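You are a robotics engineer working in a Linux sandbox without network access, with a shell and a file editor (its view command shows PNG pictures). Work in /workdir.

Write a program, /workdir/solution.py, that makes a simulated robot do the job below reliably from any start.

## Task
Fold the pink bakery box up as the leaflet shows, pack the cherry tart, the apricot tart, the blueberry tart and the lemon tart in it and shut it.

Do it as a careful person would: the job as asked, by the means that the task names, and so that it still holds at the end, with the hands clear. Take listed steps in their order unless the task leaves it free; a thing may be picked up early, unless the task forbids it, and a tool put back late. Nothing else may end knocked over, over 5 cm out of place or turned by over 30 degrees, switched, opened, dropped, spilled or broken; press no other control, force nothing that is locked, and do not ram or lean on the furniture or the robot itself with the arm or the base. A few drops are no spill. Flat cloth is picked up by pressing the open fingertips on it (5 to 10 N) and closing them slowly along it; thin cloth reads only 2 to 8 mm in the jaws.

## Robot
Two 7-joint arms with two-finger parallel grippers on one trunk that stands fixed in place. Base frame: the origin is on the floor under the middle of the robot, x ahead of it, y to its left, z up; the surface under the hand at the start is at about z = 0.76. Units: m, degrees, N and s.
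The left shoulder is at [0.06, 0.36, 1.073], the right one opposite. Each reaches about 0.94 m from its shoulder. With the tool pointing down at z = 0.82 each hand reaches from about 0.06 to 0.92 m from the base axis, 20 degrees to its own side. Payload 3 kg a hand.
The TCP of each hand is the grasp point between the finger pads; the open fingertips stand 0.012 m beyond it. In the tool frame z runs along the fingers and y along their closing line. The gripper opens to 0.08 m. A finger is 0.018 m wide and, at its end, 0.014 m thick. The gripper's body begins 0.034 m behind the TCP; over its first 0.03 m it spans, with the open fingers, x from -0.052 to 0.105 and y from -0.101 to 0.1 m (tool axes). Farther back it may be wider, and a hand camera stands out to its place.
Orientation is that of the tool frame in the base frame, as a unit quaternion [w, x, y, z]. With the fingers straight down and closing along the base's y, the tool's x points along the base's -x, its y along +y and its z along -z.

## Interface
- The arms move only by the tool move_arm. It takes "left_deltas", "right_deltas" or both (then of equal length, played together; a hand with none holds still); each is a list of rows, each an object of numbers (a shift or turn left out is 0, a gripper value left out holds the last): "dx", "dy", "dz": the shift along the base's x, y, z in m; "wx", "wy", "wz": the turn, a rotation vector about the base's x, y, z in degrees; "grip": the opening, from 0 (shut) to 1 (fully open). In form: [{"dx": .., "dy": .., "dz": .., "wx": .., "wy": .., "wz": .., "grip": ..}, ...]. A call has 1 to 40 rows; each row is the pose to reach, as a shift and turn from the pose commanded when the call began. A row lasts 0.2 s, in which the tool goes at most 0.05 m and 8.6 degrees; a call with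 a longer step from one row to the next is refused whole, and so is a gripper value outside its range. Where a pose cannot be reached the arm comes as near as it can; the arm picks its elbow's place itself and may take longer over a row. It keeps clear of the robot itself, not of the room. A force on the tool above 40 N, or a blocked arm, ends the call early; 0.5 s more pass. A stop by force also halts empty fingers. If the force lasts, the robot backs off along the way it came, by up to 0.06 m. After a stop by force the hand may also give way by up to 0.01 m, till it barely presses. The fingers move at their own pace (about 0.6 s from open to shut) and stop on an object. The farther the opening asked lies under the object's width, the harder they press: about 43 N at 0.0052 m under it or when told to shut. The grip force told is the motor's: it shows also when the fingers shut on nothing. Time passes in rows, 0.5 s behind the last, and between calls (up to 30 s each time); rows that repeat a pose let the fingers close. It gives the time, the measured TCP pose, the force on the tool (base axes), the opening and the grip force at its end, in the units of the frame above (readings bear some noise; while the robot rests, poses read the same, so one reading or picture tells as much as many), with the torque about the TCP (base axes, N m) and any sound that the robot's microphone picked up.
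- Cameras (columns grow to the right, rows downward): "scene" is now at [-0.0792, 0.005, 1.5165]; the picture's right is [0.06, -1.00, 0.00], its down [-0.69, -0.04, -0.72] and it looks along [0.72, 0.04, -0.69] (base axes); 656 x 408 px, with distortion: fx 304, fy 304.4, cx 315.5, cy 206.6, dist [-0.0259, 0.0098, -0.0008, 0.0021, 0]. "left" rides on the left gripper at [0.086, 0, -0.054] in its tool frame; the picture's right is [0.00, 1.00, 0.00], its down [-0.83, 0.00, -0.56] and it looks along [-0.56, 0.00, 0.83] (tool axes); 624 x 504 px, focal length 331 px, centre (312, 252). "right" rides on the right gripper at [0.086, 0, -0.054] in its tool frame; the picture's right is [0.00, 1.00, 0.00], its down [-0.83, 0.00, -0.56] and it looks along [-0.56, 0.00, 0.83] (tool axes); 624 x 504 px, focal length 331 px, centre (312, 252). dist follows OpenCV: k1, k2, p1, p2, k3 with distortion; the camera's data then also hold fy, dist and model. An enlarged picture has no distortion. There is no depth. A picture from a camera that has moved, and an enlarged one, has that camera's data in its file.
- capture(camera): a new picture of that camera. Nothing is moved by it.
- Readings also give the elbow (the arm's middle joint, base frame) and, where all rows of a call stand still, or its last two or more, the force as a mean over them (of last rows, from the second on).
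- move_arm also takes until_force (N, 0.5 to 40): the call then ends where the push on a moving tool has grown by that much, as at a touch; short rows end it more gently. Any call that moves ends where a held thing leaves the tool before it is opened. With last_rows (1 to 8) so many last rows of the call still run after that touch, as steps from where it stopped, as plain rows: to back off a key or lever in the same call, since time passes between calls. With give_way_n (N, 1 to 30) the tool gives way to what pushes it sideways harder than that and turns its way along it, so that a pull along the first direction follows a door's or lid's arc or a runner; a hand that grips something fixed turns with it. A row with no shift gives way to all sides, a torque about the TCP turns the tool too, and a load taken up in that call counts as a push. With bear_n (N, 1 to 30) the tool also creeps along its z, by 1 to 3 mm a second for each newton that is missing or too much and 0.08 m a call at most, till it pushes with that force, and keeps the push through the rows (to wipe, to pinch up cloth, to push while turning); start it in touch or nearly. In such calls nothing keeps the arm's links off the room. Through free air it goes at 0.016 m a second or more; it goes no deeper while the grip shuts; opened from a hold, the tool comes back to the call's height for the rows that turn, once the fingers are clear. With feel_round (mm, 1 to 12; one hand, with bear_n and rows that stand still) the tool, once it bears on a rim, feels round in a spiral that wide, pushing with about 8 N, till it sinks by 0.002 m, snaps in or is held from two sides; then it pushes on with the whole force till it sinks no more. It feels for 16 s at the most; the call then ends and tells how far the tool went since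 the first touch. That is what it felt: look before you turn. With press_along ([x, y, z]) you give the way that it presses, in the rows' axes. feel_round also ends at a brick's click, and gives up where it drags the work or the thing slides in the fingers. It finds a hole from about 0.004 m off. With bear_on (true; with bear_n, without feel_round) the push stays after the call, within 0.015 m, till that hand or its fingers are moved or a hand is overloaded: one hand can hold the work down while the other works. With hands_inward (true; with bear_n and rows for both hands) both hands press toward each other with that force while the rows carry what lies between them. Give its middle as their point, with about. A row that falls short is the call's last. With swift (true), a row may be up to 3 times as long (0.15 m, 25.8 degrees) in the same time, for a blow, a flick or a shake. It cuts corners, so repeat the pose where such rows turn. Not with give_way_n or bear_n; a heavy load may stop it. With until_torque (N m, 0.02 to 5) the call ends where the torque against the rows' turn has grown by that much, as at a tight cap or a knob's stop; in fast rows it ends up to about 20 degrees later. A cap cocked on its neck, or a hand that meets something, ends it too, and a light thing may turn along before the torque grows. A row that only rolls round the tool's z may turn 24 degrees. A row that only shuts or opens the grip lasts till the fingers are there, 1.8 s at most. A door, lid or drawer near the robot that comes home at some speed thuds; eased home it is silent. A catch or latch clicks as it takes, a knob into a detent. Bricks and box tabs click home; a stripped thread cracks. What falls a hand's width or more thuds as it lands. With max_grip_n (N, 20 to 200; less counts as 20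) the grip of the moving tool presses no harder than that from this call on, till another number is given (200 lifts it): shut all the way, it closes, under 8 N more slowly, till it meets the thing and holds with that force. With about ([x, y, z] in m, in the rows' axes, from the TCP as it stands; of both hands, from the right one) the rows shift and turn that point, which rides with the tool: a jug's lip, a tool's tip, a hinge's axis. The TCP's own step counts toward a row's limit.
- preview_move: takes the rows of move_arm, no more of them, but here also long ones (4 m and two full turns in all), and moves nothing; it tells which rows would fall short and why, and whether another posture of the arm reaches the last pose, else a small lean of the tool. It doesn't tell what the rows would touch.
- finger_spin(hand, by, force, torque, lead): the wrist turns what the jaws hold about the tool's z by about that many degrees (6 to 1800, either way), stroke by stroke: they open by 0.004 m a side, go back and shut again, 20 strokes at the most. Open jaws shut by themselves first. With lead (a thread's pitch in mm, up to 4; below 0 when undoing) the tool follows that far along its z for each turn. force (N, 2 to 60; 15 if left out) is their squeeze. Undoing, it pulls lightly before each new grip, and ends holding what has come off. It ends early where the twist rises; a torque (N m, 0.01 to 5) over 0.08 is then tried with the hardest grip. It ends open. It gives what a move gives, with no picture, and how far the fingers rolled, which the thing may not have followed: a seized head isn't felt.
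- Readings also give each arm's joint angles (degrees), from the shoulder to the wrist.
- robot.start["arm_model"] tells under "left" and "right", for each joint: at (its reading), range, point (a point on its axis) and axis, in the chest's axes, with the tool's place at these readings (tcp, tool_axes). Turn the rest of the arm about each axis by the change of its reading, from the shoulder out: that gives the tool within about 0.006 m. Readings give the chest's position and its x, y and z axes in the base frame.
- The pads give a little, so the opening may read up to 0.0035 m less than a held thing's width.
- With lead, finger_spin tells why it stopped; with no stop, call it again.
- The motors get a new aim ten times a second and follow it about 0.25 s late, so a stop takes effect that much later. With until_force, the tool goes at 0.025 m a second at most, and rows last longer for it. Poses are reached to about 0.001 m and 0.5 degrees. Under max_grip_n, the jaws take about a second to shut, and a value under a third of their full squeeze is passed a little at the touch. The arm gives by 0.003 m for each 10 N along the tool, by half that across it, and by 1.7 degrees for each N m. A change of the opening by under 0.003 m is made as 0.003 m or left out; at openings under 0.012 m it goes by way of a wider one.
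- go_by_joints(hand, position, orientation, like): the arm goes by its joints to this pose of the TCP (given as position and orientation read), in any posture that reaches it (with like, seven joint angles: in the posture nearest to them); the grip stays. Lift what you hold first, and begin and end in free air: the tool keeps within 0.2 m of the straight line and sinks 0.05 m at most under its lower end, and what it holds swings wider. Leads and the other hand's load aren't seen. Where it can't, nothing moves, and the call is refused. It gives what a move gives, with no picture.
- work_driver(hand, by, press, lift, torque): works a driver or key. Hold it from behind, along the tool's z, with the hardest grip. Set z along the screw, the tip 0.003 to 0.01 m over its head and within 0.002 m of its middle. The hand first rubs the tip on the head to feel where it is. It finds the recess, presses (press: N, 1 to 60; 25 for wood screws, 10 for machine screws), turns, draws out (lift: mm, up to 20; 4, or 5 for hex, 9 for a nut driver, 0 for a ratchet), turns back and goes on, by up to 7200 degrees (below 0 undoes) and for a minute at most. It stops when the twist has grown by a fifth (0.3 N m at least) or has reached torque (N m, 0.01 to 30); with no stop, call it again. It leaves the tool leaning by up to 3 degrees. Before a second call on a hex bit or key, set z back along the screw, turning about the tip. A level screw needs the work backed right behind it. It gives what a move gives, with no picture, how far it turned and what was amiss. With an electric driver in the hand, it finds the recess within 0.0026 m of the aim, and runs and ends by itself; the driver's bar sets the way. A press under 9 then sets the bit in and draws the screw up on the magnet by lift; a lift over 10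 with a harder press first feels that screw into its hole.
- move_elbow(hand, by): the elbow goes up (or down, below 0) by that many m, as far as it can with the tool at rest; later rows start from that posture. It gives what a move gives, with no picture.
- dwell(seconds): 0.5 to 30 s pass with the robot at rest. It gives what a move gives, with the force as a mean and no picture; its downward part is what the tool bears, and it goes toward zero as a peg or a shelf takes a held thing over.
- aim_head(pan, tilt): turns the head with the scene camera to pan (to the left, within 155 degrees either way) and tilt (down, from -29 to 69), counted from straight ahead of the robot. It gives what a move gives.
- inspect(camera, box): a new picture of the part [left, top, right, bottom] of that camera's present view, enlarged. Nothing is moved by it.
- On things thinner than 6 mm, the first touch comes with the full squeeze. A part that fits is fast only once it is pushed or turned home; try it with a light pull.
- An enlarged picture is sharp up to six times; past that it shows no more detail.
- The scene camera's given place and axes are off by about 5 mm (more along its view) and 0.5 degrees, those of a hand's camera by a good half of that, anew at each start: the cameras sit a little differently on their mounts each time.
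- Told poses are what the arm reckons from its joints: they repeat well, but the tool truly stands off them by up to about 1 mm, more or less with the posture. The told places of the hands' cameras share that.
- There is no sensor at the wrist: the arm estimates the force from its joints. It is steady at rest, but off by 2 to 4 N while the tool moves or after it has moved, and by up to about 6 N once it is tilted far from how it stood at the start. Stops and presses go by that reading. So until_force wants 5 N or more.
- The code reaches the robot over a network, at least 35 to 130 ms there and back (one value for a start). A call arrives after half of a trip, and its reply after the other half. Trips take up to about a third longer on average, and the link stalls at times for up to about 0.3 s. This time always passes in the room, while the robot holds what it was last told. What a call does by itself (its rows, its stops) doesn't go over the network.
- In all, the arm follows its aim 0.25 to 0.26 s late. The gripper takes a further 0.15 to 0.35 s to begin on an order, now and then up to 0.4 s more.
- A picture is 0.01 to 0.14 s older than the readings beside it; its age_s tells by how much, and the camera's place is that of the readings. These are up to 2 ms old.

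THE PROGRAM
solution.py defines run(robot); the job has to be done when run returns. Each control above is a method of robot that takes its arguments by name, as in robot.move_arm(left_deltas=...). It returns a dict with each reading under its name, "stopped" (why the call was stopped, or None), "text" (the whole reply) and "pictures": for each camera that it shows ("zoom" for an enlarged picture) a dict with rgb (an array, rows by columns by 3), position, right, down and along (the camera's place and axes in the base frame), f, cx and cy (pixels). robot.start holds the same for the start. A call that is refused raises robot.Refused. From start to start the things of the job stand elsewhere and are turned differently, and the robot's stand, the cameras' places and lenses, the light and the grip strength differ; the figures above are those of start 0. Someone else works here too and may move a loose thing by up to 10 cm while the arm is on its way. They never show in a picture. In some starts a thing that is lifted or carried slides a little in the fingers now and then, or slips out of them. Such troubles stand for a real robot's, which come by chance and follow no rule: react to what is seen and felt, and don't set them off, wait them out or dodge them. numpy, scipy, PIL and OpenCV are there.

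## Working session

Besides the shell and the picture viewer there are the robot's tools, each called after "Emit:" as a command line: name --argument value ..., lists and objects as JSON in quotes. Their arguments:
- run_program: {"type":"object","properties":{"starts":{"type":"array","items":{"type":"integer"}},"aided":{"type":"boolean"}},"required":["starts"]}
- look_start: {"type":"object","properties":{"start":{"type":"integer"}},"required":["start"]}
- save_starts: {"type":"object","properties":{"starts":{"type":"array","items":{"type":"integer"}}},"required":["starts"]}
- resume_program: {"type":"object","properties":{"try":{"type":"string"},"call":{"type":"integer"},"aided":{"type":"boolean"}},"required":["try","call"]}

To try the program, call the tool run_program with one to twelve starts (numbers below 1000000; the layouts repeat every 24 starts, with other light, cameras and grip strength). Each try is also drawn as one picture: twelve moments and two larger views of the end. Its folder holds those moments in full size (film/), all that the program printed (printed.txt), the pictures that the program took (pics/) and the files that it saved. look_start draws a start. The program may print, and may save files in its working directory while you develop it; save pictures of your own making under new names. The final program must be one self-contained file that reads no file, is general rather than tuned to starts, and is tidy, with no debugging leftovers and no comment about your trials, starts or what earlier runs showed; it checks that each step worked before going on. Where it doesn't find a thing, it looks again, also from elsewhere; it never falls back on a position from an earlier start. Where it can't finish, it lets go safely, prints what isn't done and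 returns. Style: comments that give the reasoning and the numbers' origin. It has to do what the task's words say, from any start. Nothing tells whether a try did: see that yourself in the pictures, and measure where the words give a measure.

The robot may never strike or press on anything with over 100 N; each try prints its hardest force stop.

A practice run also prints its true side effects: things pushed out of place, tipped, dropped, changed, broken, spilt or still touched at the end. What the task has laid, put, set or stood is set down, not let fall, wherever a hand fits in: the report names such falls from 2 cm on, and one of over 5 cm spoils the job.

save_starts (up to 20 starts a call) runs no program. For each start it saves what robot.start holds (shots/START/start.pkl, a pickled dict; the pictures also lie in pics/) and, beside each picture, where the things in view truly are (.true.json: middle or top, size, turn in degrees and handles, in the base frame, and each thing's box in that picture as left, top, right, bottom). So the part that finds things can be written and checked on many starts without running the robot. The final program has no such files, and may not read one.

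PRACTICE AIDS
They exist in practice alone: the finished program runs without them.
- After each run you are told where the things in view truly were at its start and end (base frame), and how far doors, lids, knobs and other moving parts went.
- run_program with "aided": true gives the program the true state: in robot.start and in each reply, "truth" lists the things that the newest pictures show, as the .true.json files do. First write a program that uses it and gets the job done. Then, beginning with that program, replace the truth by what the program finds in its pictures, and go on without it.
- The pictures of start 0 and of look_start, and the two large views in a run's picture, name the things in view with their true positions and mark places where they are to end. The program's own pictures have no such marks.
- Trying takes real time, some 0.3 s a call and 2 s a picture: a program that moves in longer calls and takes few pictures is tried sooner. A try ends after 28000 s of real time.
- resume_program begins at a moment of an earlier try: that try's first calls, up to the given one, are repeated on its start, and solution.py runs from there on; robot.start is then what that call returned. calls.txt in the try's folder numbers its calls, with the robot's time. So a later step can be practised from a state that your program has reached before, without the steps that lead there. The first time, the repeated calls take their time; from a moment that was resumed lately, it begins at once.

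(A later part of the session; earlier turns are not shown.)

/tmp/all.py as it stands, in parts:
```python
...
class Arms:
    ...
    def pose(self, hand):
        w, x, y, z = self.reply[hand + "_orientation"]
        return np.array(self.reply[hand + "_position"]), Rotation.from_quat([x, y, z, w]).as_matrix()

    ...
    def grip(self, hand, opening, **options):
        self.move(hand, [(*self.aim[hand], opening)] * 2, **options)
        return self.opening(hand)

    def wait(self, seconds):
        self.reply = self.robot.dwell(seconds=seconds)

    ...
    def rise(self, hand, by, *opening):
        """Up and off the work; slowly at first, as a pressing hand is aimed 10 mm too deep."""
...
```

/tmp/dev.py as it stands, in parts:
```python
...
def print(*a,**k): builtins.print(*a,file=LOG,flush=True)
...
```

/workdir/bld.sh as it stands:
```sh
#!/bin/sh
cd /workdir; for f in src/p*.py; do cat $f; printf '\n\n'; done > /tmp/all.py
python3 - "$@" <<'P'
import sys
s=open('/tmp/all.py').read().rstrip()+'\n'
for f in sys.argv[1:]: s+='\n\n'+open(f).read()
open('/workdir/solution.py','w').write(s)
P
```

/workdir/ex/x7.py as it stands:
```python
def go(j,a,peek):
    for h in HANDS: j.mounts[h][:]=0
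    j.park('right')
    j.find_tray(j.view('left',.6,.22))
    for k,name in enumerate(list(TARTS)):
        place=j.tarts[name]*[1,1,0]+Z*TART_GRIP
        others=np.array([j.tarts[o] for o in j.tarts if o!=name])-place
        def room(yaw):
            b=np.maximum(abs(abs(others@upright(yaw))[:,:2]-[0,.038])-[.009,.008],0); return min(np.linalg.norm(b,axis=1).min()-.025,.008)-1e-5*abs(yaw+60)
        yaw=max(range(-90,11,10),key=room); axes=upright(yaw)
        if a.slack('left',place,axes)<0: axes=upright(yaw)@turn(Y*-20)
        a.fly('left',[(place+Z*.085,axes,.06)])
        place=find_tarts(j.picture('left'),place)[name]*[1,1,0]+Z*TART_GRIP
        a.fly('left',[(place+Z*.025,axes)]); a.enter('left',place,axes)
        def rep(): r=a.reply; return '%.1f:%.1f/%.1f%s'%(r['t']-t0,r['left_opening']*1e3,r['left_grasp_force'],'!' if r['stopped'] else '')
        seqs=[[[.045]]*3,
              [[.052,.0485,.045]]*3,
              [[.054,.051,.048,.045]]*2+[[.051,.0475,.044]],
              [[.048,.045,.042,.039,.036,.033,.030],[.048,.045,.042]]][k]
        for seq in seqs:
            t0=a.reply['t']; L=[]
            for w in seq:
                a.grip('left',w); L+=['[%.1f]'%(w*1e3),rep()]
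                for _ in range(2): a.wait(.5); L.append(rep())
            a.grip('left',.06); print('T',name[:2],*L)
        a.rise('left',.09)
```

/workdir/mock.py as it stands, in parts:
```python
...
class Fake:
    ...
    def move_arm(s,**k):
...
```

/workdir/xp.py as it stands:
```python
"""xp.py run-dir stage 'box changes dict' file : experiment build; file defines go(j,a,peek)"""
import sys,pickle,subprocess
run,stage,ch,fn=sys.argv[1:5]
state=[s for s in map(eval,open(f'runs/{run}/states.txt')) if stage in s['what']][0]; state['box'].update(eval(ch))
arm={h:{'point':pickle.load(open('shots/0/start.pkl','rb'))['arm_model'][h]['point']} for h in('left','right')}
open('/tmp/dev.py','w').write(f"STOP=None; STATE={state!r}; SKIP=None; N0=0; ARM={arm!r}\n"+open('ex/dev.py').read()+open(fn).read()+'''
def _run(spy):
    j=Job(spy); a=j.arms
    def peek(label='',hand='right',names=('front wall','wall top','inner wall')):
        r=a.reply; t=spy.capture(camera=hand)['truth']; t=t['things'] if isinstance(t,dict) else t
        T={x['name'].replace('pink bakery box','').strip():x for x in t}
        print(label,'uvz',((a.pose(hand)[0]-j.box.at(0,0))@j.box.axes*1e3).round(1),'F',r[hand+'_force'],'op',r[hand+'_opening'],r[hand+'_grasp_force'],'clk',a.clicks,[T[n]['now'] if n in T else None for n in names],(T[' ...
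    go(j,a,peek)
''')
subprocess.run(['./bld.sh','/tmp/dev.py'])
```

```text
truly, at the start (base frame, m): pink bakery box middle [0.696, -0.325, 0.761], turned 22.0 degrees; cherry tart middle [0.736, 0.232, 0.774], turned -42.0 degrees; pink bakery box inside top [0.695, -0.323, 0.763], turned 22.0 degrees; apricot tart middle [0.802, 0.174, 0.774], turned -19.0 degrees; blueberry tart middle [0.688, 0.178, 0.774], turned 4.0 degrees; lemon tart middle [0.754, 0.12, 0.774], turned 27.0 degrees; pink bakery box left side middle [0.587, -0.368, 0.761], turned to -0.0 degrees (shut 90.0, open 0.0); pink bakery box left back ear middle [0.55, -0.273, 0.761], turned to 0.0 degrees (shut 90.0, open 0.0); measure button middle [0.657, 0.347, 0.789], slid to -0.0 (shut 0.0, open 0.003); pink bakery box left front ear middle [0.625, -0.463, 0.761], turned to -0.0 degrees (shut 90.0, open 0.0); tin tart tray middle [0.745, 0.176, 0.766], turned -42.0 degrees; pink bakery box back wall middle [0.658, -0.23, 0.761], turned to -0.0 degrees (shut 90.0, open 0.0); laser measure middle [0.675, 0.35, 0.773], turned 8.0 degrees; pink bakery box front wall middle [0.734, -0.42, 0.761], turned to -0.0 degrees (shut 90.0, open 0.0); pink bakery box left lid wing middle [0.522, -0.176, 0.761], turned to 0.0 degrees (shut 90.0, open 0.0); pink bakery box wall top middle [0.744, -0.447, 0.761], turned to -0.0 degrees (shut 90.0, open 0.0)
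truly, at the end (base frame, m): pink bakery box middle [0.661, -0.068, 0.761], turned 180.0 degrees; cherry tart middle [0.695, -0.104, 0.773], turned -41.0 degrees; pink bakery box inside top [0.661, -0.07, 0.763], turned 180.0 degrees; apricot tart middle [0.626, -0.041, 0.773], turned -18.0 degrees; blueberry tart middle [0.698, -0.041, 0.773], turned 4.0 degrees; lemon tart middle [0.626, -0.103, 0.773], turned 27.0 degrees; laser measure middle [0.675, 0.35, 0.773], turned 8.0 degrees; pink bakery box right back ear middle [0.598, -0.142, 0.787], turned to 89.5 degrees (shut 90.0, open 0.0); pink bakery box back wall middle [0.661, -0.146, 0.787], turned to 87.6 degrees (shut 90.0, open 0.0); pink bakery box right lid wing middle [0.575, -0.072, 0.792], turned to 94.1 degrees (shut 90.0, open 0.0); pink bakery box right side middle [0.569, -0.068, 0.787], turned to 90.2 degrees (shut 90.0, open 0.0); pink bakery box lid middle [0.661, -0.076, 0.812], turned to 92.9 degrees (shut 90.0, open 0.0); pink bakery box left back ear middle [0.724, -0.142, 0.787], turned to 89.4 degrees (shut 90.0, open 0.0); yellow legal pad middle [0.732, 0.595, 0.763], turned 8.0 degrees; pink bakery box right front ear middle [0.599, 0.005, 0.787], turned to 89.6 degrees (shut 90.0, open 0.0); tin tart tray middle [0.747, 0.176, 0.766], turned -41.0 degrees
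truly, parts that move: pink bakery box left side turns from 90 (shut) to 0 (open) degrees: -0 at the start, -0 to 151.9 on the way, 89.5 at the end; pink bakery box left back ear turns from 90 (shut) to 0 (open) degrees: 0 at the start, -42.8 to 148.1 on the way, 89.4 at the end; measure button slides from 0 (shut) to 3 (open) mm: -0 at the start, -0 to -0 on the way, -0 at the end; pink bakery box left front ear turns from 90 (shut) to 0 (open) degrees: -0 at the start, -42.4 to 150.2 on the way, 89.6 at the end; pink bakery box back wall turns from 90 (shut) to 0 (open) degrees: -0 at the start, -0.5 to 90.5 on the way, 87.6 at the end; pink bakery box front wall turns from 90 (shut) to 0 (open) degrees: -0 at the start, -0 to 90.5 on the way, 89.4 at the end; pink bakery box left lid wing turns from 90 (shut) to 0 (open) degrees: 0 at the start, 0 to 160.7 on the way, 93.7 at the end; pink bakery box wall top turns from 90 (shut) to 0 (open) degrees: -0 at the start, -0 to 98.1 on the way, 89.1 at the end

start 976: the program ran to its end; ended at 892 s after 443 calls; force stops 0; side effects: none; picture: runs/072_start976/film.png
truly, at the start (base frame, m): pink bakery box middle [0.729, -0.274, 0.761], turned 2.0 degrees; cherry tart middle [0.685, 0.181, 0.774], turned 109.0 degrees; pink bakery box inside top [0.729, -0.273, 0.763], turned 2.0 degrees; apricot tart middle [0.656, 0.264, 0.774], turned 132.0 degrees; blueberry tart middle [0.753, 0.205, 0.774], turned 155.0 degrees; lemon tart middle [0.724, 0.288, 0.774], turned 178.0 degrees; pink bakery box left back ear middle [0.608, -0.177, 0.761], turned to 0.0 degrees (shut 90.0, open 0.0); measure button middle [0.657, 0.397, 0.789], slid to -0.0 (shut 0.0, open 0.003); pink bakery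 box left lid wing middle [0.615, -0.076, 0.761], turned to 0.0 degrees (shut 90.0, open 0.0); laser measure middle [0.675, 0.4, 0.773], turned 8.0 degrees; pink bakery box left side middle [0.612, -0.279, 0.761], turned to 0.0 degrees (shut 90.0, open 0.0); pink bakery box back wall middle [0.725, -0.172, 0.761], turned to -0.0 degrees (shut 90.0, open 0.0); pink bakery box lid middle [0.721, -0.075, 0.761], turned to 0.0 degrees (shut 90.0, open 0.0); tin tart tray middle [0.705, 0.235, 0.766], turned 109.0 degrees; pink bakery box lid flap middle [0.718, 0.017, 0.761], turned to 0.0 degrees (shut 90.0, open 0.0); pink bakery box left front ear middle [0.616, -0.381, 0.761], turned to -0.0 degrees (shut 90.0, open 0.0)
truly, at the end (base frame, m): pink bakery box middle [0.661, -0.065, 0.761], turned 180.0 degrees; cherry tart middle [0.695, -0.1, 0.773], turned 60.0 degrees; pink bakery box inside top [0.661, -0.067, 0.763], turned 180.0 degrees; apricot tart middle [0.627, -0.038, 0.773], turned 83.0 degrees; blueberry tart middle [0.699, -0.038, 0.773], turned 155.0 degrees; lemon tart middle [0.627, -0.1, 0.773], turned 178.0 degrees; measure button middle [0.657, 0.397, 0.789], slid to -0.0 (shut 0.0, open 0.003); laser measure middle [0.675, 0.4, 0.773], turned 8.0 degrees; pink bakery box right back ear middle [0.598, -0.139, 0.787], turned to 89.5 degrees (shut 90.0, open 0.0); pink bakery box back wall middle [0.661, -0.143, 0.787], turned to 87.6 degrees (shut 90.0, open 0.0); pink bakery box right lid wing middle [0.575, -0.069, 0.793], turned to 93.7 degrees (shut 90.0, open 0.0); pink bakery box right side middle [0.57, -0.065, 0.787], turned to 90.2 degrees (shut 90.0, open 0.0); pink bakery box lid middle [0.661, -0.073, 0.812], turned to 92.6 degrees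 (shut 90.0, open 0.0); tin tart tray middle [0.705, 0.235, 0.766], turned 109.0 degrees; pink bakery box left back ear middle [0.724, -0.139, 0.787], turned to 89.4 degrees (shut 90.0, open 0.0); pink bakery box right front ear middle [0.599, 0.008, 0.787], turned to 89.6 degrees (shut 90.0, open 0.0)
truly, parts that move: pink bakery box left back ear turns from 90 (shut) to 0 (open) degrees: 0 at the start, -47.4 to 147 on the way, 89.4 at the end; measure button slides from 0 (shut) to 3 (open) mm: -0 at the start, -0 to -0 on the way, -0 at the end; pink bakery box left lid wing turns from 90 (shut) to 0 (open) degrees: 0 at the start, -1.2 to 161.7 on the way, 94.5 at the end; pink bakery box left side turns from 90 (shut) to 0 (open) degrees: 0 at the start, 0 to 153.1 on the way, 89.6 at the end; pink bakery box back wall turns from 90 (shut) to 0 (open) degrees: -0 at the start, -0.5 to 90.5 on the way, 87.6 at the end; pink bakery box lid turns from 90 (shut) to 0 (open) degrees: 0 at the start, -0.7 to 92.6 on the way, 92.6 at the end; pink bakery box lid flap turns from 90 (shut) to 0 (open) degrees: 0 at the start, 0 to 119.6 on the way, 87.1 at the end; pink bakery box left front ear turns from 90 (shut) to 0 (open) degrees: -0 at the start, -47 to 149.8 on the way, 89.6 at the end

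start 1101: the program ran to its end; ended at 909 s after 462 calls; force stops 0; side effects: none; picture: runs/072_start1101/film.png
truly, at the start (base frame, m): pink bakery box middle [0.694, -0.276, 0.761], turned -13.0 degrees; cherry tart middle [0.659, 0.26, 0.774], turned -34.0 degrees; pink bakery box inside top [0.694, -0.274, 0.763], turned -13.0 degrees; apricot tart middle [0.732, 0.21, 0.774], turned -11.0 degrees; blueberry tart middle [0.618, 0.2, 0.774], turned 12.0 degrees; lemon tart middle [0.691, 0.15, 0.774], turned 35.0 degrees; pink bakery box left side middle [0.58, -0.25, 0.761], turned to -0.0 degrees (shut 90.0, open 0.0); pink bakery box left front ear middle [0.557, -0.35, 0.761], turned to -0.0 degrees (shut 90.0, open 0.0); pink bakery box left back ear middle [0.602, -0.151, 0.761], turned to 0.0 degrees (shut 90.0, open 0.0); tin tart tray middle [0.675, 0.205, 0.766], turned -34.0 degrees; pink bakery box front wall middle [0.671, -0.376, 0.761], turned to -0.0 degrees (shut 90.0, open 0.0); measure button middle [0.657, 0.397, 0.789], slid to -0.0 (shut 0.0, open 0.003); pink bakery box left lid wing middle [0.634, -0.055, 0.761], turned to 0.0 degrees (shut 90.0, open 0.0); pink bakery box wall top middle [0.665, -0.404, 0.761], turned to -0.0 degrees (shut 90.0, open 0.0); pink bakery box back wall middle [0.716, -0.176, 0.761], turned to -0.0 degrees (shut 90.0, open 0.0); pink bakery box inner wall middle [0.659, -0.432, 0.761], turned to -0.0 degrees (shut 90.0, open 0.0)
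truly, at the end (base frame, m): pink bakery box middle [0.663, -0.063, 0.761], turned 180.0 degrees; cherry tart middle [0.696, -0.099, 0.773], turned -34.0 degrees; pink bakery box inside top [0.663, -0.065, 0.763], turned 180.0 degrees; apricot tart middle [0.63, -0.041, 0.773], turned -11.0 degrees; blueberry tart middle [0.701, -0.039, 0.773], turned 13.0 degrees; lemon tart middle [0.628, -0.102, 0.773], turned 35.0 degrees; laser measure middle [0.675, 0.4, 0.773], turned 8.0 degrees; pink bakery box right back ear middle [0.6, -0.137, 0.787], turned to 89.5 degrees (shut 90.0, open 0.0); pink bakery box back wall middle [0.663, -0.141, 0.787], turned to 87.5 degrees (shut 90.0, open 0.0); pink bakery box right lid wing middle [0.578, -0.067, 0.794], turned to 94.3 degrees (shut 90.0, open 0.0); pink bakery box right side middle [0.572, -0.063, 0.787], turned to 90.7 degrees (shut 90.0, open 0.0); pink bakery box lid middle [0.663, -0.07, 0.813], turned to 91.9 degrees (shut 90.0, open 0.0); tin tart tray middle [0.671, 0.205, 0.766], turned -34.0 degrees; pink bakery box left back ear middle [0.726, -0.137, 0.787], turned to 89.5 degrees (shut 90.0, open 0.0); pink bakery box right front ear middle [0.602, 0.01, 0.787], turned to 89.6 degrees (shut 90.0, open 0.0); pink bakery box left lid wing middle [0.749, -0.067, 0.794], turned to 94.8 degrees (shut 90.0, open 0.0)
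truly, parts that move: pink bakery box left side turns from 90 (shut) to 0 (open) degrees: -0 at the start, -0 to 153 on the way, 90 at the end; pink bakery box left front ear turns from 90 (shut) to 0 (open) degrees: -0 at the start, -46.4 to 148.6 on the way, 89.6 at the end; pink bakery box left back ear turns from 90 (shut) to 0 (open) degrees: 0 at the start, -46.8 to 147.8 on the way, 89.5 at the end; pink bakery box front wall turns from 90 (shut) to 0 (open) degrees: -0 at the start, -0 to 90.5 on the way, 89.4 at the end; measure button slides from 0 (shut) to 3 (open) mm: -0 at the start, -0 to -0 on the way, -0 at the end; pink bakery box left lid wing turns from 90 (shut) to 0 (open) degrees: 0 at the start, -1.9 to 162 on the way, 94.8 at the end; pink bakery box wall top turns from 90 (shut) to 0 (open) degrees: -0 at the start, -0 to 98.3 on the way, 88.9 at the end; pink bakery box back wall turns from 90 (shut) to 0 (open) degrees: -0 at the start, -0.4 to 90.5 on the way, 87.5 at the end

start 1226: the program ran to its end; ended at 908 s after 449 calls; force stops 0; side effects: none; picture: runs/072_start1226/film.png
truly, at the start (base frame, m): pink bakery box middle [0.714, -0.237, 0.761], turned 1.0 degrees; cherry tart middle [0.808, 0.327, 0.774], turned -106.0 degrees; pink bakery box inside top [0.714, -0.235, 0.763], turned 1.0 degrees; apricot tart middle [0.783, 0.243, 0.774], turned -83.0 degrees; blueberry tart middle [0.739, 0.347, 0.774], turned -60.0 degrees; lemon tart middle [0.714, 0.263, 0.774], turned -37.0 degrees; pink bakery box left back ear middle [0.595, -0.137, 0.761], turned to 0.0 degrees (shut 90.0, open 0.0); pink bakery box left side middle [0.596, -0.239, 0.761], turned to 0.0 degrees (shut 90.0, open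 0.0); pink bakery box left lid wing middle [0.604, -0.036, 0.761], turned to 0.0 degrees (shut 90.0, open 0.0); pink bakery box back wall middle [0.712, -0.135, 0.761], turned to -0.0 degrees (shut 90.0, open 0.0); pink bakery box lid middle [0.71, -0.038, 0.761], turned to 0.0 degrees (shut 90.0, open 0.0); pink bakery box left front ear middle [0.598, -0.342, 0.761], turned to -0.0 degrees (shut 90.0, open 0.0); pink bakery box lid flap middle [0.709, 0.054, 0.761], turned to 0.0 degrees (shut 90.0, open 0.0); pink bakery box front wall middle [0.715, -0.339, 0.761], turned to -0.0 degrees (shut 90.0, open 0.0); measure button middle [0.657, 0.447, 0.789], slid to -0.0 (shut 0.0, open 0.003); pink bakery box right back ear middle [0.829, -0.134, 0.761], turned to 0.0 degrees (shut 90.0, open 0.0)
truly, at the end (base frame, m): pink bakery box middle [0.666, -0.065, 0.761], turned -179.0 degrees; cherry tart middle [0.701, -0.099, 0.773], turned -126.0 degrees; pink bakery box inside top [0.666, -0.067, 0.763], turned -179.0 degrees; apricot tart middle [0.633, -0.039, 0.773], turned -102.0 degrees; blueberry tart middle [0.703, -0.038, 0.773], turned -60.0 degrees; lemon tart middle [0.632, -0.1, 0.773], turned -37.0 degrees; pink bakery box right back ear middle [0.604, -0.139, 0.787], turned to 89.5 degrees (shut 90.0, open 0.0); laser measure middle [0.675, 0.45, 0.773], turned 8.0 degrees; pink bakery box back wall middle [0.667, -0.143, 0.787], turned to 87.5 degrees (shut 90.0, open 0.0); pink bakery box right lid wing middle [0.58, -0.07, 0.794], turned to 93.9 degrees (shut 90.0, open 0.0); pink bakery box right side middle [0.574, -0.066, 0.787], turned to 89.9 degrees (shut 90.0, open 0.0); pink bakery box lid middle [0.666, -0.072, 0.813], turned to 91.7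 degrees (shut 90.0, open 0.0); pink bakery box left back ear middle [0.73, -0.138, 0.787], turned to 89.4 degrees (shut 90.0, open 0.0); tin tart tray middle [0.761, 0.295, 0.766], turned -106.0 degrees; pink bakery box right front ear middle [0.603, 0.008, 0.787], turned to 89.6 degrees (shut 90.0, open 0.0); pink bakery box wall top middle [0.665, 0.008, 0.813], turned to 88.0 degrees (shut 90.0, open 0.0)
truly, parts that move: pink bakery box left back ear turns from 90 (shut) to 0 (open) degrees: 0 at the start, -48.1 to 147.6 on the way, 89.4 at the end; pink bakery box left side turns from 90 (shut) to 0 (open) degrees: 0 at the start, 0 to 153.4 on the way, 89.6 at the end; pink bakery box left lid wing turns from 90 (shut) to 0 (open) degrees: 0 at the start, -1.5 to 163.9 on the way, 96 at the end; pink bakery box back wall turns from 90 (shut) to 0 (open) degrees: -0 at the start, -0.2 to 90.5 on the way, 87.5 at the end; pink bakery box lid turns from 90 (shut) to 0 (open) degrees: 0 at the start, -0.9 to 91.7 on the way, 91.7 at the end; pink bakery box left front ear turns from 90 (shut) to 0 (open) degrees: -0 at the start, -47.7 to 148.9 on the way, 89.6 at the end; pink bakery box lid flap turns from 90 (shut) to 0 (open) degrees: 0 at the start, 0 to 126.2 on the way, 87.9 at the end; pink bakery box front wall turns from 90 (shut) to 0 (open) degrees: -0 at the start, -0 to 90.5 on the way, 89.4 at the end

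start 1351: the program ran to its end; ended at 962 s after 478 calls; force stops 0; side effects: none; picture: runs/072_start1351/film.png
truly, at the start (base frame, m): pink bakery box middle [0.735, -0.255, 0.761], turned -163.0 degrees; cherry tart middle [0.833, 0.321, 0.774], turned -98.0 degrees; pink bakery box inside top [0.735, -0.257, 0.763], turned -163.0 degrees; apricot tart middle [0.821, 0.234, 0.774], turned -75.0 degrees; blueberry tart middle [0.762, 0.331, 0.774], turned -52.0 degrees; lemon tart middle [0.749, 0.244, 0.774], turned -29.0 degrees; pink bakery box right side middle [0.623, -0.29, 0.761], turned to -0.0 degrees (shut 90.0, open 0.0); pink bakery box right front ear middle [0.592, -0.192, 0.761], turned to -0.0 degrees (shut 90.0, open 0.0); pink bakery box right back ear middle [0.653, -0.387, 0.761], turned to 0.0 degrees (shut 90.0, open 0.0); pink bakery box front wall middle [0.704, -0.158, 0.761], turned to -0.0 degrees (shut 90.0, open 0.0); pink bakery box back wall middle [0.765, -0.353, 0.761], turned to -0.0 degrees (shut 90.0, open 0.0); pink bakery box wall top middle [0.696, -0.13, 0.761], turned to -0.0 degrees (shut 90.0, open 0.0); pink bakery box inner wall middle [0.687, -0.103, 0.761], turned to -0.0 degrees (shut 90.0, open 0.0); pink bakery box right lid wing middle [0.693, -0.48, 0.761], turned to 0.0 degrees (shut 90.0, open 0.0); pink bakery box left side middle [0.846, -0.22, 0.761], turned to 0.0 degrees (shut 90.0, open 0.0); pink bakery box lid middle [0.794, -0.446, 0.761], turned to 0.0 degrees (shut 90.0, open 0.0)
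truly, at the end (base frame, m): pink bakery box middle [0.717, 0.0, 0.761], turned 180.0 degrees; cherry tart middle [0.683, -0.033, 0.773], turned -118.0 degrees; pink bakery box inside top [0.717, -0.002, 0.763], turned 180.0 degrees; apricot tart middle [0.752, 0.029, 0.773], turned -95.0 degrees; blueberry tart middle [0.683, 0.032, 0.773], turned -52.0 degrees; lemon tart middle [0.752, -0.032, 0.773], turned -29.0 degrees; pink bakery box right back ear middle [0.654, -0.073, 0.787], turned to 89.5 degrees (shut 90.0, open 0.0); laser measure middle [0.725, 0.5, 0.773], turned 8.0 degrees; pink bakery box right lid wing middle [0.632, -0.003, 0.794], turned to 94.3 degrees (shut 90.0, open 0.0); pink bakery box back wall middle [0.717, -0.078, 0.787], turned to 87.5 degrees (shut 90.0, open 0.0); pink bakery box right side middle [0.626, 0.0, 0.787], turned to 90.2 degrees (shut 90.0, open 0.0); pink bakery box lid middle [0.717, -0.007, 0.813], turned to 92.1 degrees (shut 90.0, open 0.0); pink bakery box left back ear middle [0.78, -0.074, 0.787], turned to 89.4 degrees (shut 90.0, open 0.0); tin tart tray middle [0.791, 0.283, 0.766], turned -98.0 degrees; pink bakery box right front ear middle [0.655, 0.074, 0.787], turned to 89.6 degrees (shut 90.0, open 0.0); pink bakery box wall top middle [0.718, 0.074, 0.813], turned to 88.2 degrees (shut 90.0, open 0.0)
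truly, parts that move: pink bakery box right side turns from 90 (shut) to 0 (open) degrees: -0 at the start, -0 to 151.9 on the way, 90.2 at the end; pink bakery box right front ear turns from 90 (shut) to 0 (open) degrees: -0 at the start, -42.3 to 147.9 on the way, 89.6 at the end; pink bakery box right back ear turns from 90 (shut) to 0 (open) degrees: 0 at the start, -42.7 to 147.8 on the way, 89.5 at the end; pink bakery box front wall turns from 90 (shut) to 0 (open) degrees: -0 at the start, -0 to 90.5 on the way, 89.4 at the end; pink bakery box back wall turns from 90 (shut) to 0 (open) degrees: -0 at the start, -0.4 to 90.5 on the way, 87.5 at the end; pink bakery box wall top turns from 90 (shut) to 0 (open) degrees: -0 at the start, -0.2 to 98.3 on the way, 88.2 at the end; pink bakery box inner wall turns from 90 (shut) to 0 (open) degrees: -0 at the start, -0.5 to 111.5 on the way, 91 at the end; pink bakery box right lid wing turns from 90 (shut) to 0 (open) degrees: 0 at the start, 0 to 162.6 on the way, 94.3 at the end

start 1476: the program ran to its end; ended at 916 s after 462 calls; force stops 0; side effects: none; picture: runs/072_start1476/film.png
truly, at the start (base frame, m): pink bakery box middle [0.689, -0.357, 0.761], turned -23.0 degrees; cherry tart middle [0.782, 0.143, 0.774], turned 156.0 degrees; pink bakery box inside top [0.689, -0.355, 0.763], turned -23.0 degrees; apricot tart middle [0.702, 0.18, 0.774], turned 179.0 degrees; blueberry tart middle [0.812, 0.209, 0.774], turned -158.0 degrees; lemon tart middle [0.732, 0.245, 0.774], turned -135.0 degrees; measure button middle [0.657, 0.347, 0.789], slid to -0.0 (shut 0.0, open 0.003); tin tart tray middle [0.757, 0.194, 0.766], turned 156.0 degrees; laser measure middle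 [0.675, 0.35, 0.773], turned 8.0 degrees; pink bakery box left back ear middle [0.621, -0.217, 0.761], turned to 0.0 degrees (shut 90.0, open 0.0); pink bakery box left side middle [0.581, -0.311, 0.761], turned to -0.0 degrees (shut 90.0, open 0.0); pink bakery box left lid wing middle [0.67, -0.129, 0.761], turned to 0.0 degrees (shut 90.0, open 0.0); pink bakery box left front ear middle [0.541, -0.405, 0.761], turned to -0.0 degrees (shut 90.0, open 0.0); pink bakery box back wall middle [0.729, -0.263, 0.761], turned to -0.0 degrees (shut 90.0, open 0.0); pink bakery box lid middle [0.767, -0.173, 0.761], turned to 0.0 degrees (shut 90.0, open 0.0); glass water bottle middle [0.985, 0.265, 0.912], turned 20.0 degrees
truly, at the end (base frame, m): pink bakery box middle [0.674, -0.058, 0.761], turned -180.0 degrees; cherry tart middle [0.711, -0.092, 0.773], turned 157.0 degrees; pink bakery box inside top [0.674, -0.06, 0.763], turned -180.0 degrees; apricot tart middle [0.639, -0.03, 0.773], turned 178.0 degrees; blueberry tart middle [0.643, -0.092, 0.773], turned -158.0 degrees; lemon tart middle [0.714, -0.028, 0.773], turned -136.0 degrees; laser measure middle [0.675, 0.35, 0.773], turned 8.0 degrees; pink bakery box right back ear middle [0.612, -0.132, 0.787], turned to 89.5 degrees (shut 90.0, open 0.0); pink bakery box back wall middle [0.675, -0.136, 0.787], turned to 87.5 degrees (shut 90.0, open 0.0); pink bakery box right lid wing middle [0.589, -0.062, 0.794], turned to 94.2 degrees (shut 90.0, open 0.0); pink bakery box right side middle [0.583, -0.059, 0.787], turned to 90.3 degrees (shut 90.0, open 0.0); pink bakery box lid middle [0.674, -0.065, 0.813], turned to 91.8 degrees (shut 90.0, open 0.0); pink bakery box left back ear middle [0.738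, -0.131, 0.787], turned to 89.4 degrees (shut 90.0, open 0.0); yellow legal pad middle [0.732, 0.595, 0.763], turned 8.0 degrees; tin tart tray middle [0.757, 0.194, 0.766], turned 156.0 degrees; pink bakery box wall top middle [0.674, 0.016, 0.813], turned to 87.8 degrees (shut 90.0, open 0.0)
truly, parts that move: measure button slides from 0 (shut) to 3 (open) mm: -0 at the start, -0 to -0 on the way, -0 at the end; pink bakery box left back ear turns from 90 (shut) to 0 (open) degrees: 0 at the start, -48.2 to 147 on the way, 89.4 at the end; pink bakery box left side turns from 90 (shut) to 0 (open) degrees: -0 at the start, -0 to 153.4 on the way, 89.2 at the end; pink bakery box left lid wing turns from 90 (shut) to 0 (open) degrees: 0 at the start, -1.4 to 162.6 on the way, 94.8 at the end; pink bakery box left front ear turns from 90 (shut) to 0 (open) degrees: -0 at the start, -47.8 to 149.3 on the way, 89.6 at the end; pink bakery box back wall turns from 90 (shut) to 0 (open) degrees: -0 at the start, -0.1 to 90.5 on the way, 87.5 at the end; pink bakery box lid turns from 90 (shut) to 0 (open) degrees: 0 at the start, -1 to 91.8 on the way, 91.8 at the end; pink bakery box right back ear turns from 90 (shut) to 0 (open) degrees: 0 at the start, -35.7 to 147.2 on the way, 89.5 at the end
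```

```bash
cd /workdir; for r in runs/072_*; do echo "$r: $(cat $r/printed.txt | tr '\n' '|')"; done; tail -95 runs/072_start601/calls.txt | awk '{printf "%s:%s:%s ", $1,$2,$4}'; echo; ls runs/072_start601 runs/072_start601/pics | tail -40 | tr '\n' ' '
```

```text
runs/072_start101: 
runs/072_start1101: 
runs/072_start1226: 
runs/072_start1351: 
runs/072_start1476: 
runs/072_start226: 
runs/072_start351: 
runs/072_start476: 
runs/072_start601: 
runs/072_start726: 
runs/072_start851: 
runs/072_start976: 
392:799.0:capture 393:800.6:move_arm 394:800.6:capture 395:802.0:move_arm 396:802.0:capture 397:805.4:move_arm 398:805.4:capture 399:806.5:move_arm 400:806.6:capture 401:808.3:move_arm 402:809.7:move_arm 403:810.8:dwell 404:811.8:dwell 405:812.8:dwell 406:816.4:move_arm 407:816.4:capture 408:818.0:move_arm 409:819.3:move_arm 410:820.7:move_arm 411:822.4:move_arm 412:824.5:move_arm 413:827.6:move_arm 414:827.7:capture 415:829.8:move_arm 416:829.9:capture 417:833.3:move_arm 418:833.6:capture 419:834.7:move_arm 420:834.7:capture 421:836.5:move_arm 422:837.6:move_arm 423:838.6:dwell 424:839.6:dwell 425:840.7:dwell 426:841.7:dwell 427:842.8:dwell 428:843.9:move_arm 429:845.2:move_arm 430:846.2:dwell 431:847.2:dwell 432:848.3:dwell 433:849.6:move_arm 434:850.7:move_arm 435:851.8:dwell 436:852.8:dwell 437:853.8:dwell 438:854.9:dwell 439:855.9:dwell 440:856.9:dwell 441:858.0:dwell 442:861.1:move_arm 443:861.1:capture 444:862.7:move_arm 445:864.1:move_arm 446:865.4:move_arm 447:867.1:move_arm 448:869.1:move_arm 449:872.3:move_arm 450:872.4:capture 451:875.4:move_arm 452:877.9:move_arm 453:877.9:capture 454:881.4:move_arm 455:884.1:move_arm 456:886.0:move_arm 457:886.8:move_arm 458:887.5:move_arm 459:887.6:capture 460:890.0:move_arm 461:891.7:move_arm 462:894.9:move_arm 463:897.0:move_arm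 464:903.7:move_arm 465:905.0:move_arm 466:905.9:move_arm 467:907.4:move_arm 468:910.8:move_arm 469:911.5:move_arm 470:912.2:move_arm 471:913.0:move_arm 472:913.7:move_arm 473:914.5:move_arm 474:915.2:move_arm 475:915.9:move_arm 476:916.7:move_arm 477:917.4:move_arm 478:918.3:move_arm 479:920.9:move_arm 480:921.6:move_arm 481:922.7:move_arm 482:924.0:move_arm 483:926.8:move_arm 484:928.5:move_arm 485:928.5:capture 486:931.7:move_arm 
415_left.json 415_left.png 430_left.json 430_left.png 437_left.json 437_left.png 439_left.json 439_left.png 441_left.json 441_left.png 443_left.json 443_left.png 445_left.json 445_left.png 447_left.json 447_left.png 449_left.json 449_left.png 451_left.json 451_left.png 458_left.json 458_left.png 466_left.json 466_left.png 468_left.json 468_left.png 470_left.json 470_left.png 472_left.json 472_left.png 495_left.json 495_left.png 503_left.json 503_left.png 506_right.json 506_right.png 512_right.json 512_right.png 539_right.json 539_right.png 
```

View /workdir/runs/072_start601/film.png

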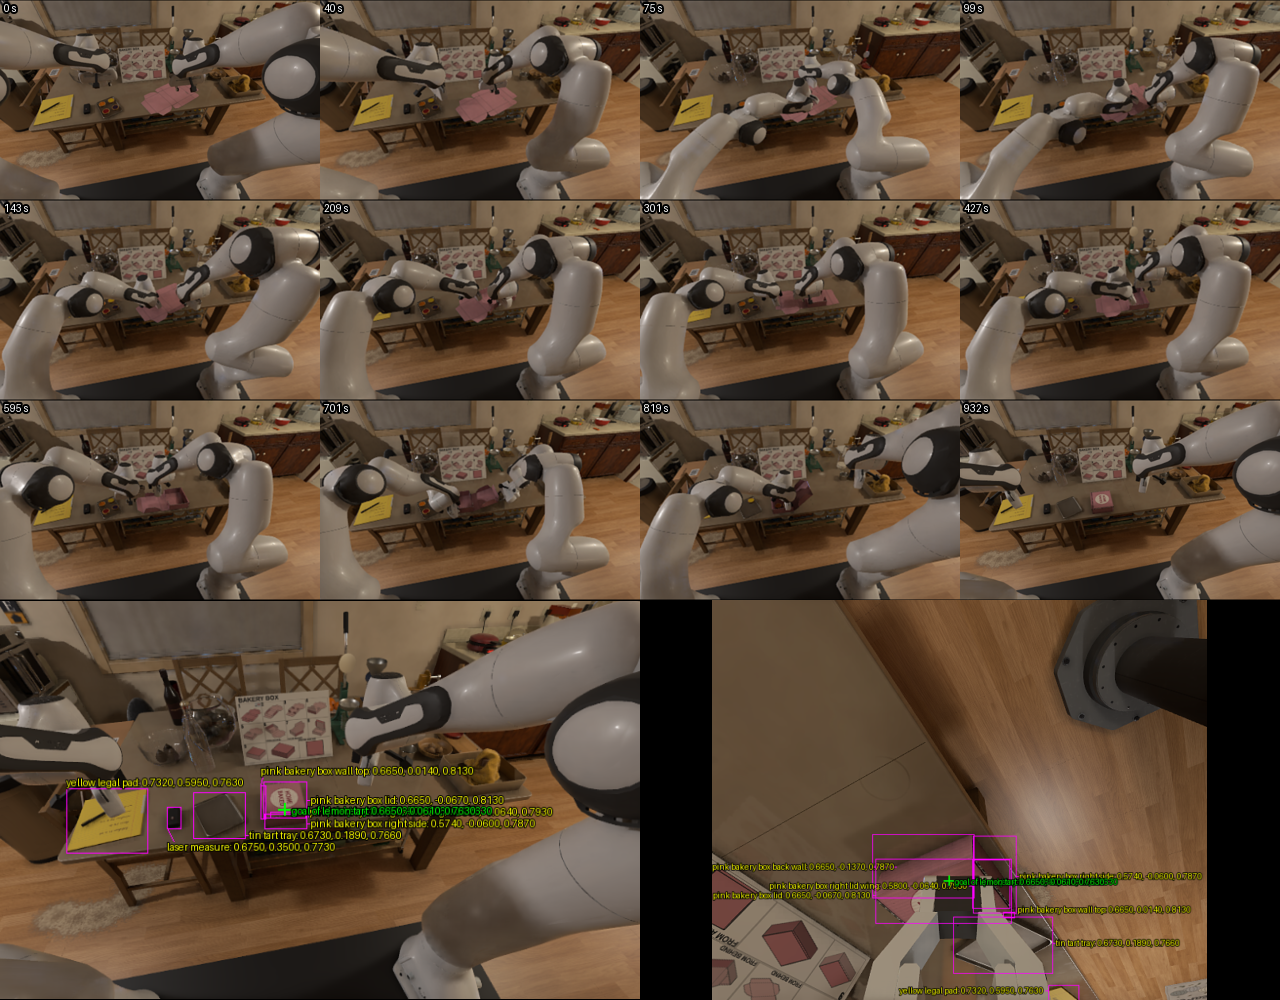

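```bash
cd /workdir && python3 - <<'E'
s=open('ex/x7.py').read()
a=s.index("        seqs=["); b=s.index("        a.rise('left',.09)")
s=s[:a]+"""        w=.046
        def raw(rows,**o): a.reply=j.robot.move_arm(left_deltas=rows,**o)
        for n in range(7):
            t0=a.reply['t']; L=['ABCD'[k]]
            if k==0: raw([dict(grip=w/.08)]*2,max_grip_n=20)
            if k==1: raw([dict(grip=float(x/.08),dz=.0001*(i%2)) for i,x in enumerate([*np.linspace(.055,w,18),w,w,w])],max_grip_n=200)
            if k==2:
                raw([dict(grip=.0495/.08)]*2); a.wait(.5); L.append(rep()); raw([dict(grip=w/.08)]*2)
            if k==3: raw([dict(grip=float(x/.08),dz=.0001*(i%2)) for i,x in enumerate([*np.linspace(.055,w,18),w,w,w])],max_grip_n=20)
            L.append(rep())
            for _ in range(3): a.wait(.5); L.append(rep())
            a.aim['left']=a.pose('left'); a.grip('left',.06); print('T',name[:2],*L)
"""+s[b:]
open('ex/x9.py','w').write(s)
E
python3 xp.py 069_start25 "cherry" "{}" ex/x9.py
```

```text
(no output)
```

Emit:
run_program --starts '[601,38,40]' --aided true

```text
start 601: the program ran to its end; ended at 265 s after 177 calls; force stops 0; side effects: none; picture: runs/073_start601/film.png
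truly, at the start (base frame, m): pink bakery box middle [0.744, -0.37, 0.761], turned 25.0 degrees; cherry tart middle [0.618, 0.205, 0.774], turned 23.0 degrees; pink bakery box inside top [0.743, -0.368, 0.763], turned 25.0 degrees; apricot tart middle [0.699, 0.239, 0.774], turned 46.0 degrees; blueberry tart middle [0.647, 0.139, 0.774], turned 69.0 degrees; lemon tart middle [0.728, 0.173, 0.774], turned 92.0 degrees; pink bakery box left back ear middle [0.595, -0.327, 0.761], turned to 0.0 degrees (shut 90.0, open 0.0); pink bakery box left lid wing middle [0.561, -0.231, 0.761], turned to 0.0 degrees (shut 90.0, open 0.0); tin tart tray middle [0.673, 0.189, 0.766], turned 23.0 degrees; measure button middle [0.657, 0.347, 0.789], slid to -0.0 (shut 0.0, open 0.003); pink bakery box left side middle [0.638, -0.419, 0.761], turned to 0.0 degrees (shut 90.0, open 0.0); laser measure middle [0.675, 0.35, 0.773], turned 8.0 degrees; pink bakery box lid middle [0.659, -0.189, 0.761], turned to 0.0 degrees (shut 90.0, open 0.0); pink bakery box back wall middle [0.7, -0.277, 0.761], turned to -0.0 degrees (shut 90.0, open 0.0); pink bakery box lid flap middle [0.62, -0.105, 0.761], turned to 0.0 degrees (shut 90.0, open 0.0); pink bakery box left front ear middle [0.681, -0.512, 0.761], turned to -0.0 degrees (shut 90.0, open 0.0)
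truly, at the end (base frame, m): pink bakery box middle [0.744, -0.37, 0.761], turned 25.0 degrees; cherry tart middle [0.618, 0.205, 0.774], turned 23.0 degrees; pink bakery box inside top [0.743, -0.368, 0.763], turned 25.0 degrees; apricot tart middle [0.699, 0.239, 0.774], turned 48.0 degrees; blueberry tart middle [0.646, 0.138, 0.774], turned 69.0 degrees; lemon tart middle [0.728, 0.174, 0.774], turned 89.0 degrees; tin tart tray middle [0.673, 0.189, 0.766], turned 23.0 degrees; laser measure middle [0.675, 0.35, 0.773], turned 8.0 degrees; glass water bottle middle [0.985, 0.265, 0.912], turned 20.0 degrees; pink bakery box left side middle [0.638, -0.419, 0.761], turned to 0.0 degrees (shut 90.0, open 0.0); pink bakery box left front ear middle [0.681, -0.512, 0.761], turned to -0.0 degrees (shut 90.0, open 0.0); pink bakery box lid flap middle [0.62, -0.105, 0.761], turned to 0.0 degrees (shut 90.0, open 0.0); bottle stopper middle [0.985, 0.265, 1.065], turned 20.0 degrees; pink bakery box left back ear middle [0.595, -0.327, 0.761], turned to 0.0 degrees (shut 90.0, open 0.0); pink bakery box right lid wing middle [0.754, -0.141, 0.761], turned to 0.0 degrees (shut 90.0, open 0.0); pink bakery box left lid wing middle [0.561, -0.231, 0.761], turned to 0.0 degrees (shut 90.0, open 0.0)
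truly, parts that move: pink bakery box left back ear turns from 90 (shut) to 0 (open) degrees: 0 at the start, 0 to 0 on the way, 0 at the end; pink bakery box left lid wing turns from 90 (shut) to 0 (open) degrees: 0 at the start, 0 to 0 on the way, 0 at the end; measure button slides from 0 (shut) to 3 (open) mm: -0 at the start, -0 to -0 on the way, -0 at the end; pink bakery box left side turns from 90 (shut) to 0 (open) degrees: 0 at the start, 0 to 0 on the way, 0 at the end; pink bakery box lid turns from 90 (shut) to 0 (open) degrees: 0 at the start, 0 to 0 on the way, 0 at the end; pink bakery box back wall turns from 90 (shut) to 0 (open) degrees: -0 at the start, -0 to -0 on the way, -0 at the end; pink bakery box lid flap turns from 90 (shut) to 0 (open) degrees: 0 at the start, 0 to 0 on the way, 0 at the end; pink bakery box left front ear turns from 90 (shut) to 0 (open) degrees: -0 at the start, -0 to -0 on the way, -0 at the end

start 38: the program ran to its end; ended at 266 s after 177 calls; force stops 0; side effects: none; picture: runs/073_start38/film.png
truly, at the start (base frame, m): pink bakery box middle [0.733, -0.29, 0.761], turned -3.0 degrees; cherry tart middle [0.706, 0.123, 0.774], turned 110.0 degrees; pink bakery box inside top [0.733, -0.288, 0.763], turned -3.0 degrees; apricot tart middle [0.676, 0.206, 0.774], turned 133.0 degrees; blueberry tart middle [0.774, 0.147, 0.774], turned 156.0 degrees; lemon tart middle [0.744, 0.23, 0.774], turned 179.0 degrees; measure button middle [0.657, 0.397, 0.789], slid to -0.0 (shut 0.0, open 0.003); tin tart tray middle [0.725, 0.176, 0.766], turned 110.0 degrees; pink bakery box left back ear middle [0.621, -0.183, 0.761], turned to 0.0 degrees (shut 90.0, open 0.0); laser measure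 middle [0.675, 0.4, 0.773], turned 8.0 degrees; pink bakery box left side middle [0.616, -0.284, 0.761], turned to 0.0 degrees (shut 90.0, open 0.0); pink bakery box left lid wing middle [0.637, -0.082, 0.761], turned to 0.0 degrees (shut 90.0, open 0.0); pink bakery box left front ear middle [0.611, -0.386, 0.761], turned to -0.0 degrees (shut 90.0, open 0.0); pink bakery box back wall middle [0.738, -0.188, 0.761], turned to -0.0 degrees (shut 90.0, open 0.0); pink bakery box lid flap middle [0.748, 0.001, 0.761], turned to 0.0 degrees (shut 90.0, open 0.0); pink bakery box lid middle [0.743, -0.091, 0.761], turned to 0.0 degrees (shut 90.0, open 0.0)
truly, at the end (base frame, m): pink bakery box middle [0.733, -0.29, 0.761], turned -3.0 degrees; cherry tart middle [0.706, 0.123, 0.774], turned 110.0 degrees; pink bakery box inside top [0.733, -0.288, 0.763], turned -3.0 degrees; apricot tart middle [0.677, 0.206, 0.774], turned 133.0 degrees; blueberry tart middle [0.774, 0.147, 0.774], turned 155.0 degrees; lemon tart middle [0.744, 0.23, 0.774], turned 179.0 degrees; tin tart tray middle [0.725, 0.176, 0.766], turned 110.0 degrees; measure button middle [0.657, 0.397, 0.789], slid to -0.0 (shut 0.0, open 0.003); laser measure middle [0.675, 0.4, 0.773], turned 8.0 degrees; pink bakery box lid flap middle [0.748, 0.001, 0.761], turned to 0.0 degrees (shut 90.0, open 0.0); glass water bottle middle [0.985, 0.315, 0.912], turned 20.0 degrees; pink bakery box left front ear middle [0.611, -0.386, 0.761], turned to -0.0 degrees (shut 90.0, open 0.0); bottle stopper middle [0.985, 0.315, 1.065], turned 20.0 degrees; pink bakery box lid middle [0.743, -0.091, 0.761], turned to 0.0 degrees (shut 90.0, open 0.0); pink bakery box inner wall middle [0.725, -0.45, 0.761],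 turned to -0.0 degrees (shut 90.0, open 0.0); pink bakery box left lid wing middle [0.637, -0.082, 0.761], turned to 0.0 degrees (shut 90.0, open 0.0)
truly, parts that move: measure button slides from 0 (shut) to 3 (open) mm: -0 at the start, -0 to -0 on the way, -0 at the end; pink bakery box left back ear turns from 90 (shut) to 0 (open) degrees: 0 at the start, 0 to 0 on the way, 0 at the end; pink bakery box left side turns from 90 (shut) to 0 (open) degrees: 0 at the start, 0 to 0 on the way, 0 at the end; pink bakery box left lid wing turns from 90 (shut) to 0 (open) degrees: 0 at the start, 0 to 0 on the way, 0 at the end; pink bakery box left front ear turns from 90 (shut) to 0 (open) degrees: -0 at the start, -0 to -0 on the way, -0 at the end; pink bakery box back wall turns from 90 (shut) to 0 (open) degrees: -0 at the start, -0 to -0 on the way, -0 at the end; pink bakery box lid flap turns from 90 (shut) to 0 (open) degrees: 0 at the start, 0 to 0 on the way, 0 at the end; pink bakery box lid turns from 90 (shut) to 0 (open) degrees: 0 at the start, 0 to 0 on the way, 0 at the end

start 40: the program ran to its end; ended at 284 s after 177 calls; force stops 0; side effects: none; picture: runs/073_start40/film.png
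truly, at the start (base frame, m): pink bakery box middle [0.729, -0.274, 0.761], turned 2.0 degrees; cherry tart middle [0.685, 0.181, 0.774], turned 109.0 degrees; pink bakery box inside top [0.729, -0.273, 0.763], turned 2.0 degrees; apricot tart middle [0.656, 0.264, 0.774], turned 132.0 degrees; blueberry tart middle [0.753, 0.205, 0.774], turned 155.0 degrees; lemon tart middle [0.724, 0.288, 0.774], turned 178.0 degrees; measure button middle [0.657, 0.397, 0.789], slid to -0.0 (shut 0.0, open 0.003); laser measure middle [0.675, 0.4, 0.773], turned 8.0 degrees; tin tart tray middle [0.705, 0.235, 0.766], turned 109.0 degrees; pink bakery box left back ear middle [0.608, -0.177, 0.761], turned to 0.0 degrees (shut 90.0, open 0.0); pink bakery box left lid wing middle [0.615, -0.076, 0.761], turned to 0.0 degrees (shut 90.0, open 0.0); pink bakery box left side middle [0.612, -0.279, 0.761], turned to 0.0 degrees (shut 90.0, open 0.0); pink bakery box back wall middle [0.725, -0.172, 0.761], turned to -0.0 degrees (shut 90.0, open 0.0); pink bakery box lid middle [0.721, -0.075, 0.761], turned to 0.0 degrees (shut 90.0, open 0.0); pink bakery box left front ear middle [0.616, -0.381, 0.761], turned to -0.0 degrees (shut 90.0, open 0.0); pink bakery box lid flap middle [0.718, 0.017, 0.761], turned to 0.0 degrees (shut 90.0, open 0.0)
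truly, at the end (base frame, m): pink bakery box middle [0.729, -0.274, 0.761], turned 2.0 degrees; cherry tart middle [0.684, 0.18, 0.774], turned 109.0 degrees; pink bakery box inside top [0.729, -0.273, 0.763], turned 2.0 degrees; apricot tart middle [0.656, 0.264, 0.774], turned 132.0 degrees; blueberry tart middle [0.752, 0.204, 0.774], turned 155.0 degrees; lemon tart middle [0.724, 0.288, 0.774], turned -179.0 degrees; tin tart tray middle [0.705, 0.235, 0.766], turned 109.0 degrees; measure button middle [0.657, 0.397, 0.789], slid to -0.0 (shut 0.0, open 0.003); laser measure middle [0.675, 0.4, 0.773], turned 8.0 degrees; glass water bottle middle [0.985, 0.315, 0.912], turned 20.0 degrees; pink bakery box lid flap middle [0.718, 0.017, 0.761], turned to 0.0 degrees (shut 90.0, open 0.0); pink bakery box left front ear middle [0.616, -0.381, 0.761], turned to -0.0 degrees (shut 90.0, open 0.0); bottle stopper middle [0.985, 0.315, 1.065], turned 20.0 degrees; pink bakery box inner wall middle [0.735, -0.434, 0.761], turned to -0.0 degrees (shut 90.0, open 0.0); pink bakery box wall top middle [0.734, -0.406, 0.761], turned to -0.0 degrees (shut 90.0, open 0.0); pink bakery box left side middle [0.612, -0.279, 0.761], turned to 0.0 degrees (shut 90.0, open 0.0)
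truly, parts that move: measure button slides from 0 (shut) to 3 (open) mm: -0 at the start, -0 to -0 on the way, -0 at the end; pink bakery box left back ear turns from 90 (shut) to 0 (open) degrees: 0 at the start, 0 to 0 on the way, 0 at the end; pink bakery box left lid wing turns from 90 (shut) to 0 (open) degrees: 0 at the start, 0 to 0 on the way, 0 at the end; pink bakery box left side turns from 90 (shut) to 0 (open) degrees: 0 at the start, 0 to 0 on the way, 0 at the end; pink bakery box back wall turns from 90 (shut) to 0 (open) degrees: -0 at the start, -0 to -0 on the way, -0 at the end; pink bakery box lid turns from 90 (shut) to 0 (open) degrees: 0 at the start, 0 to 0 on the way, 0 at the end; pink bakery box left front ear turns from 90 (shut) to 0 (open) degrees: -0 at the start, -0 to -0 on the way, -0 at the end; pink bakery box lid flap turns from 90 (shut) to 0 (open) degrees: 0 at the start, 0 to 0 on the way, 0 at the end
```

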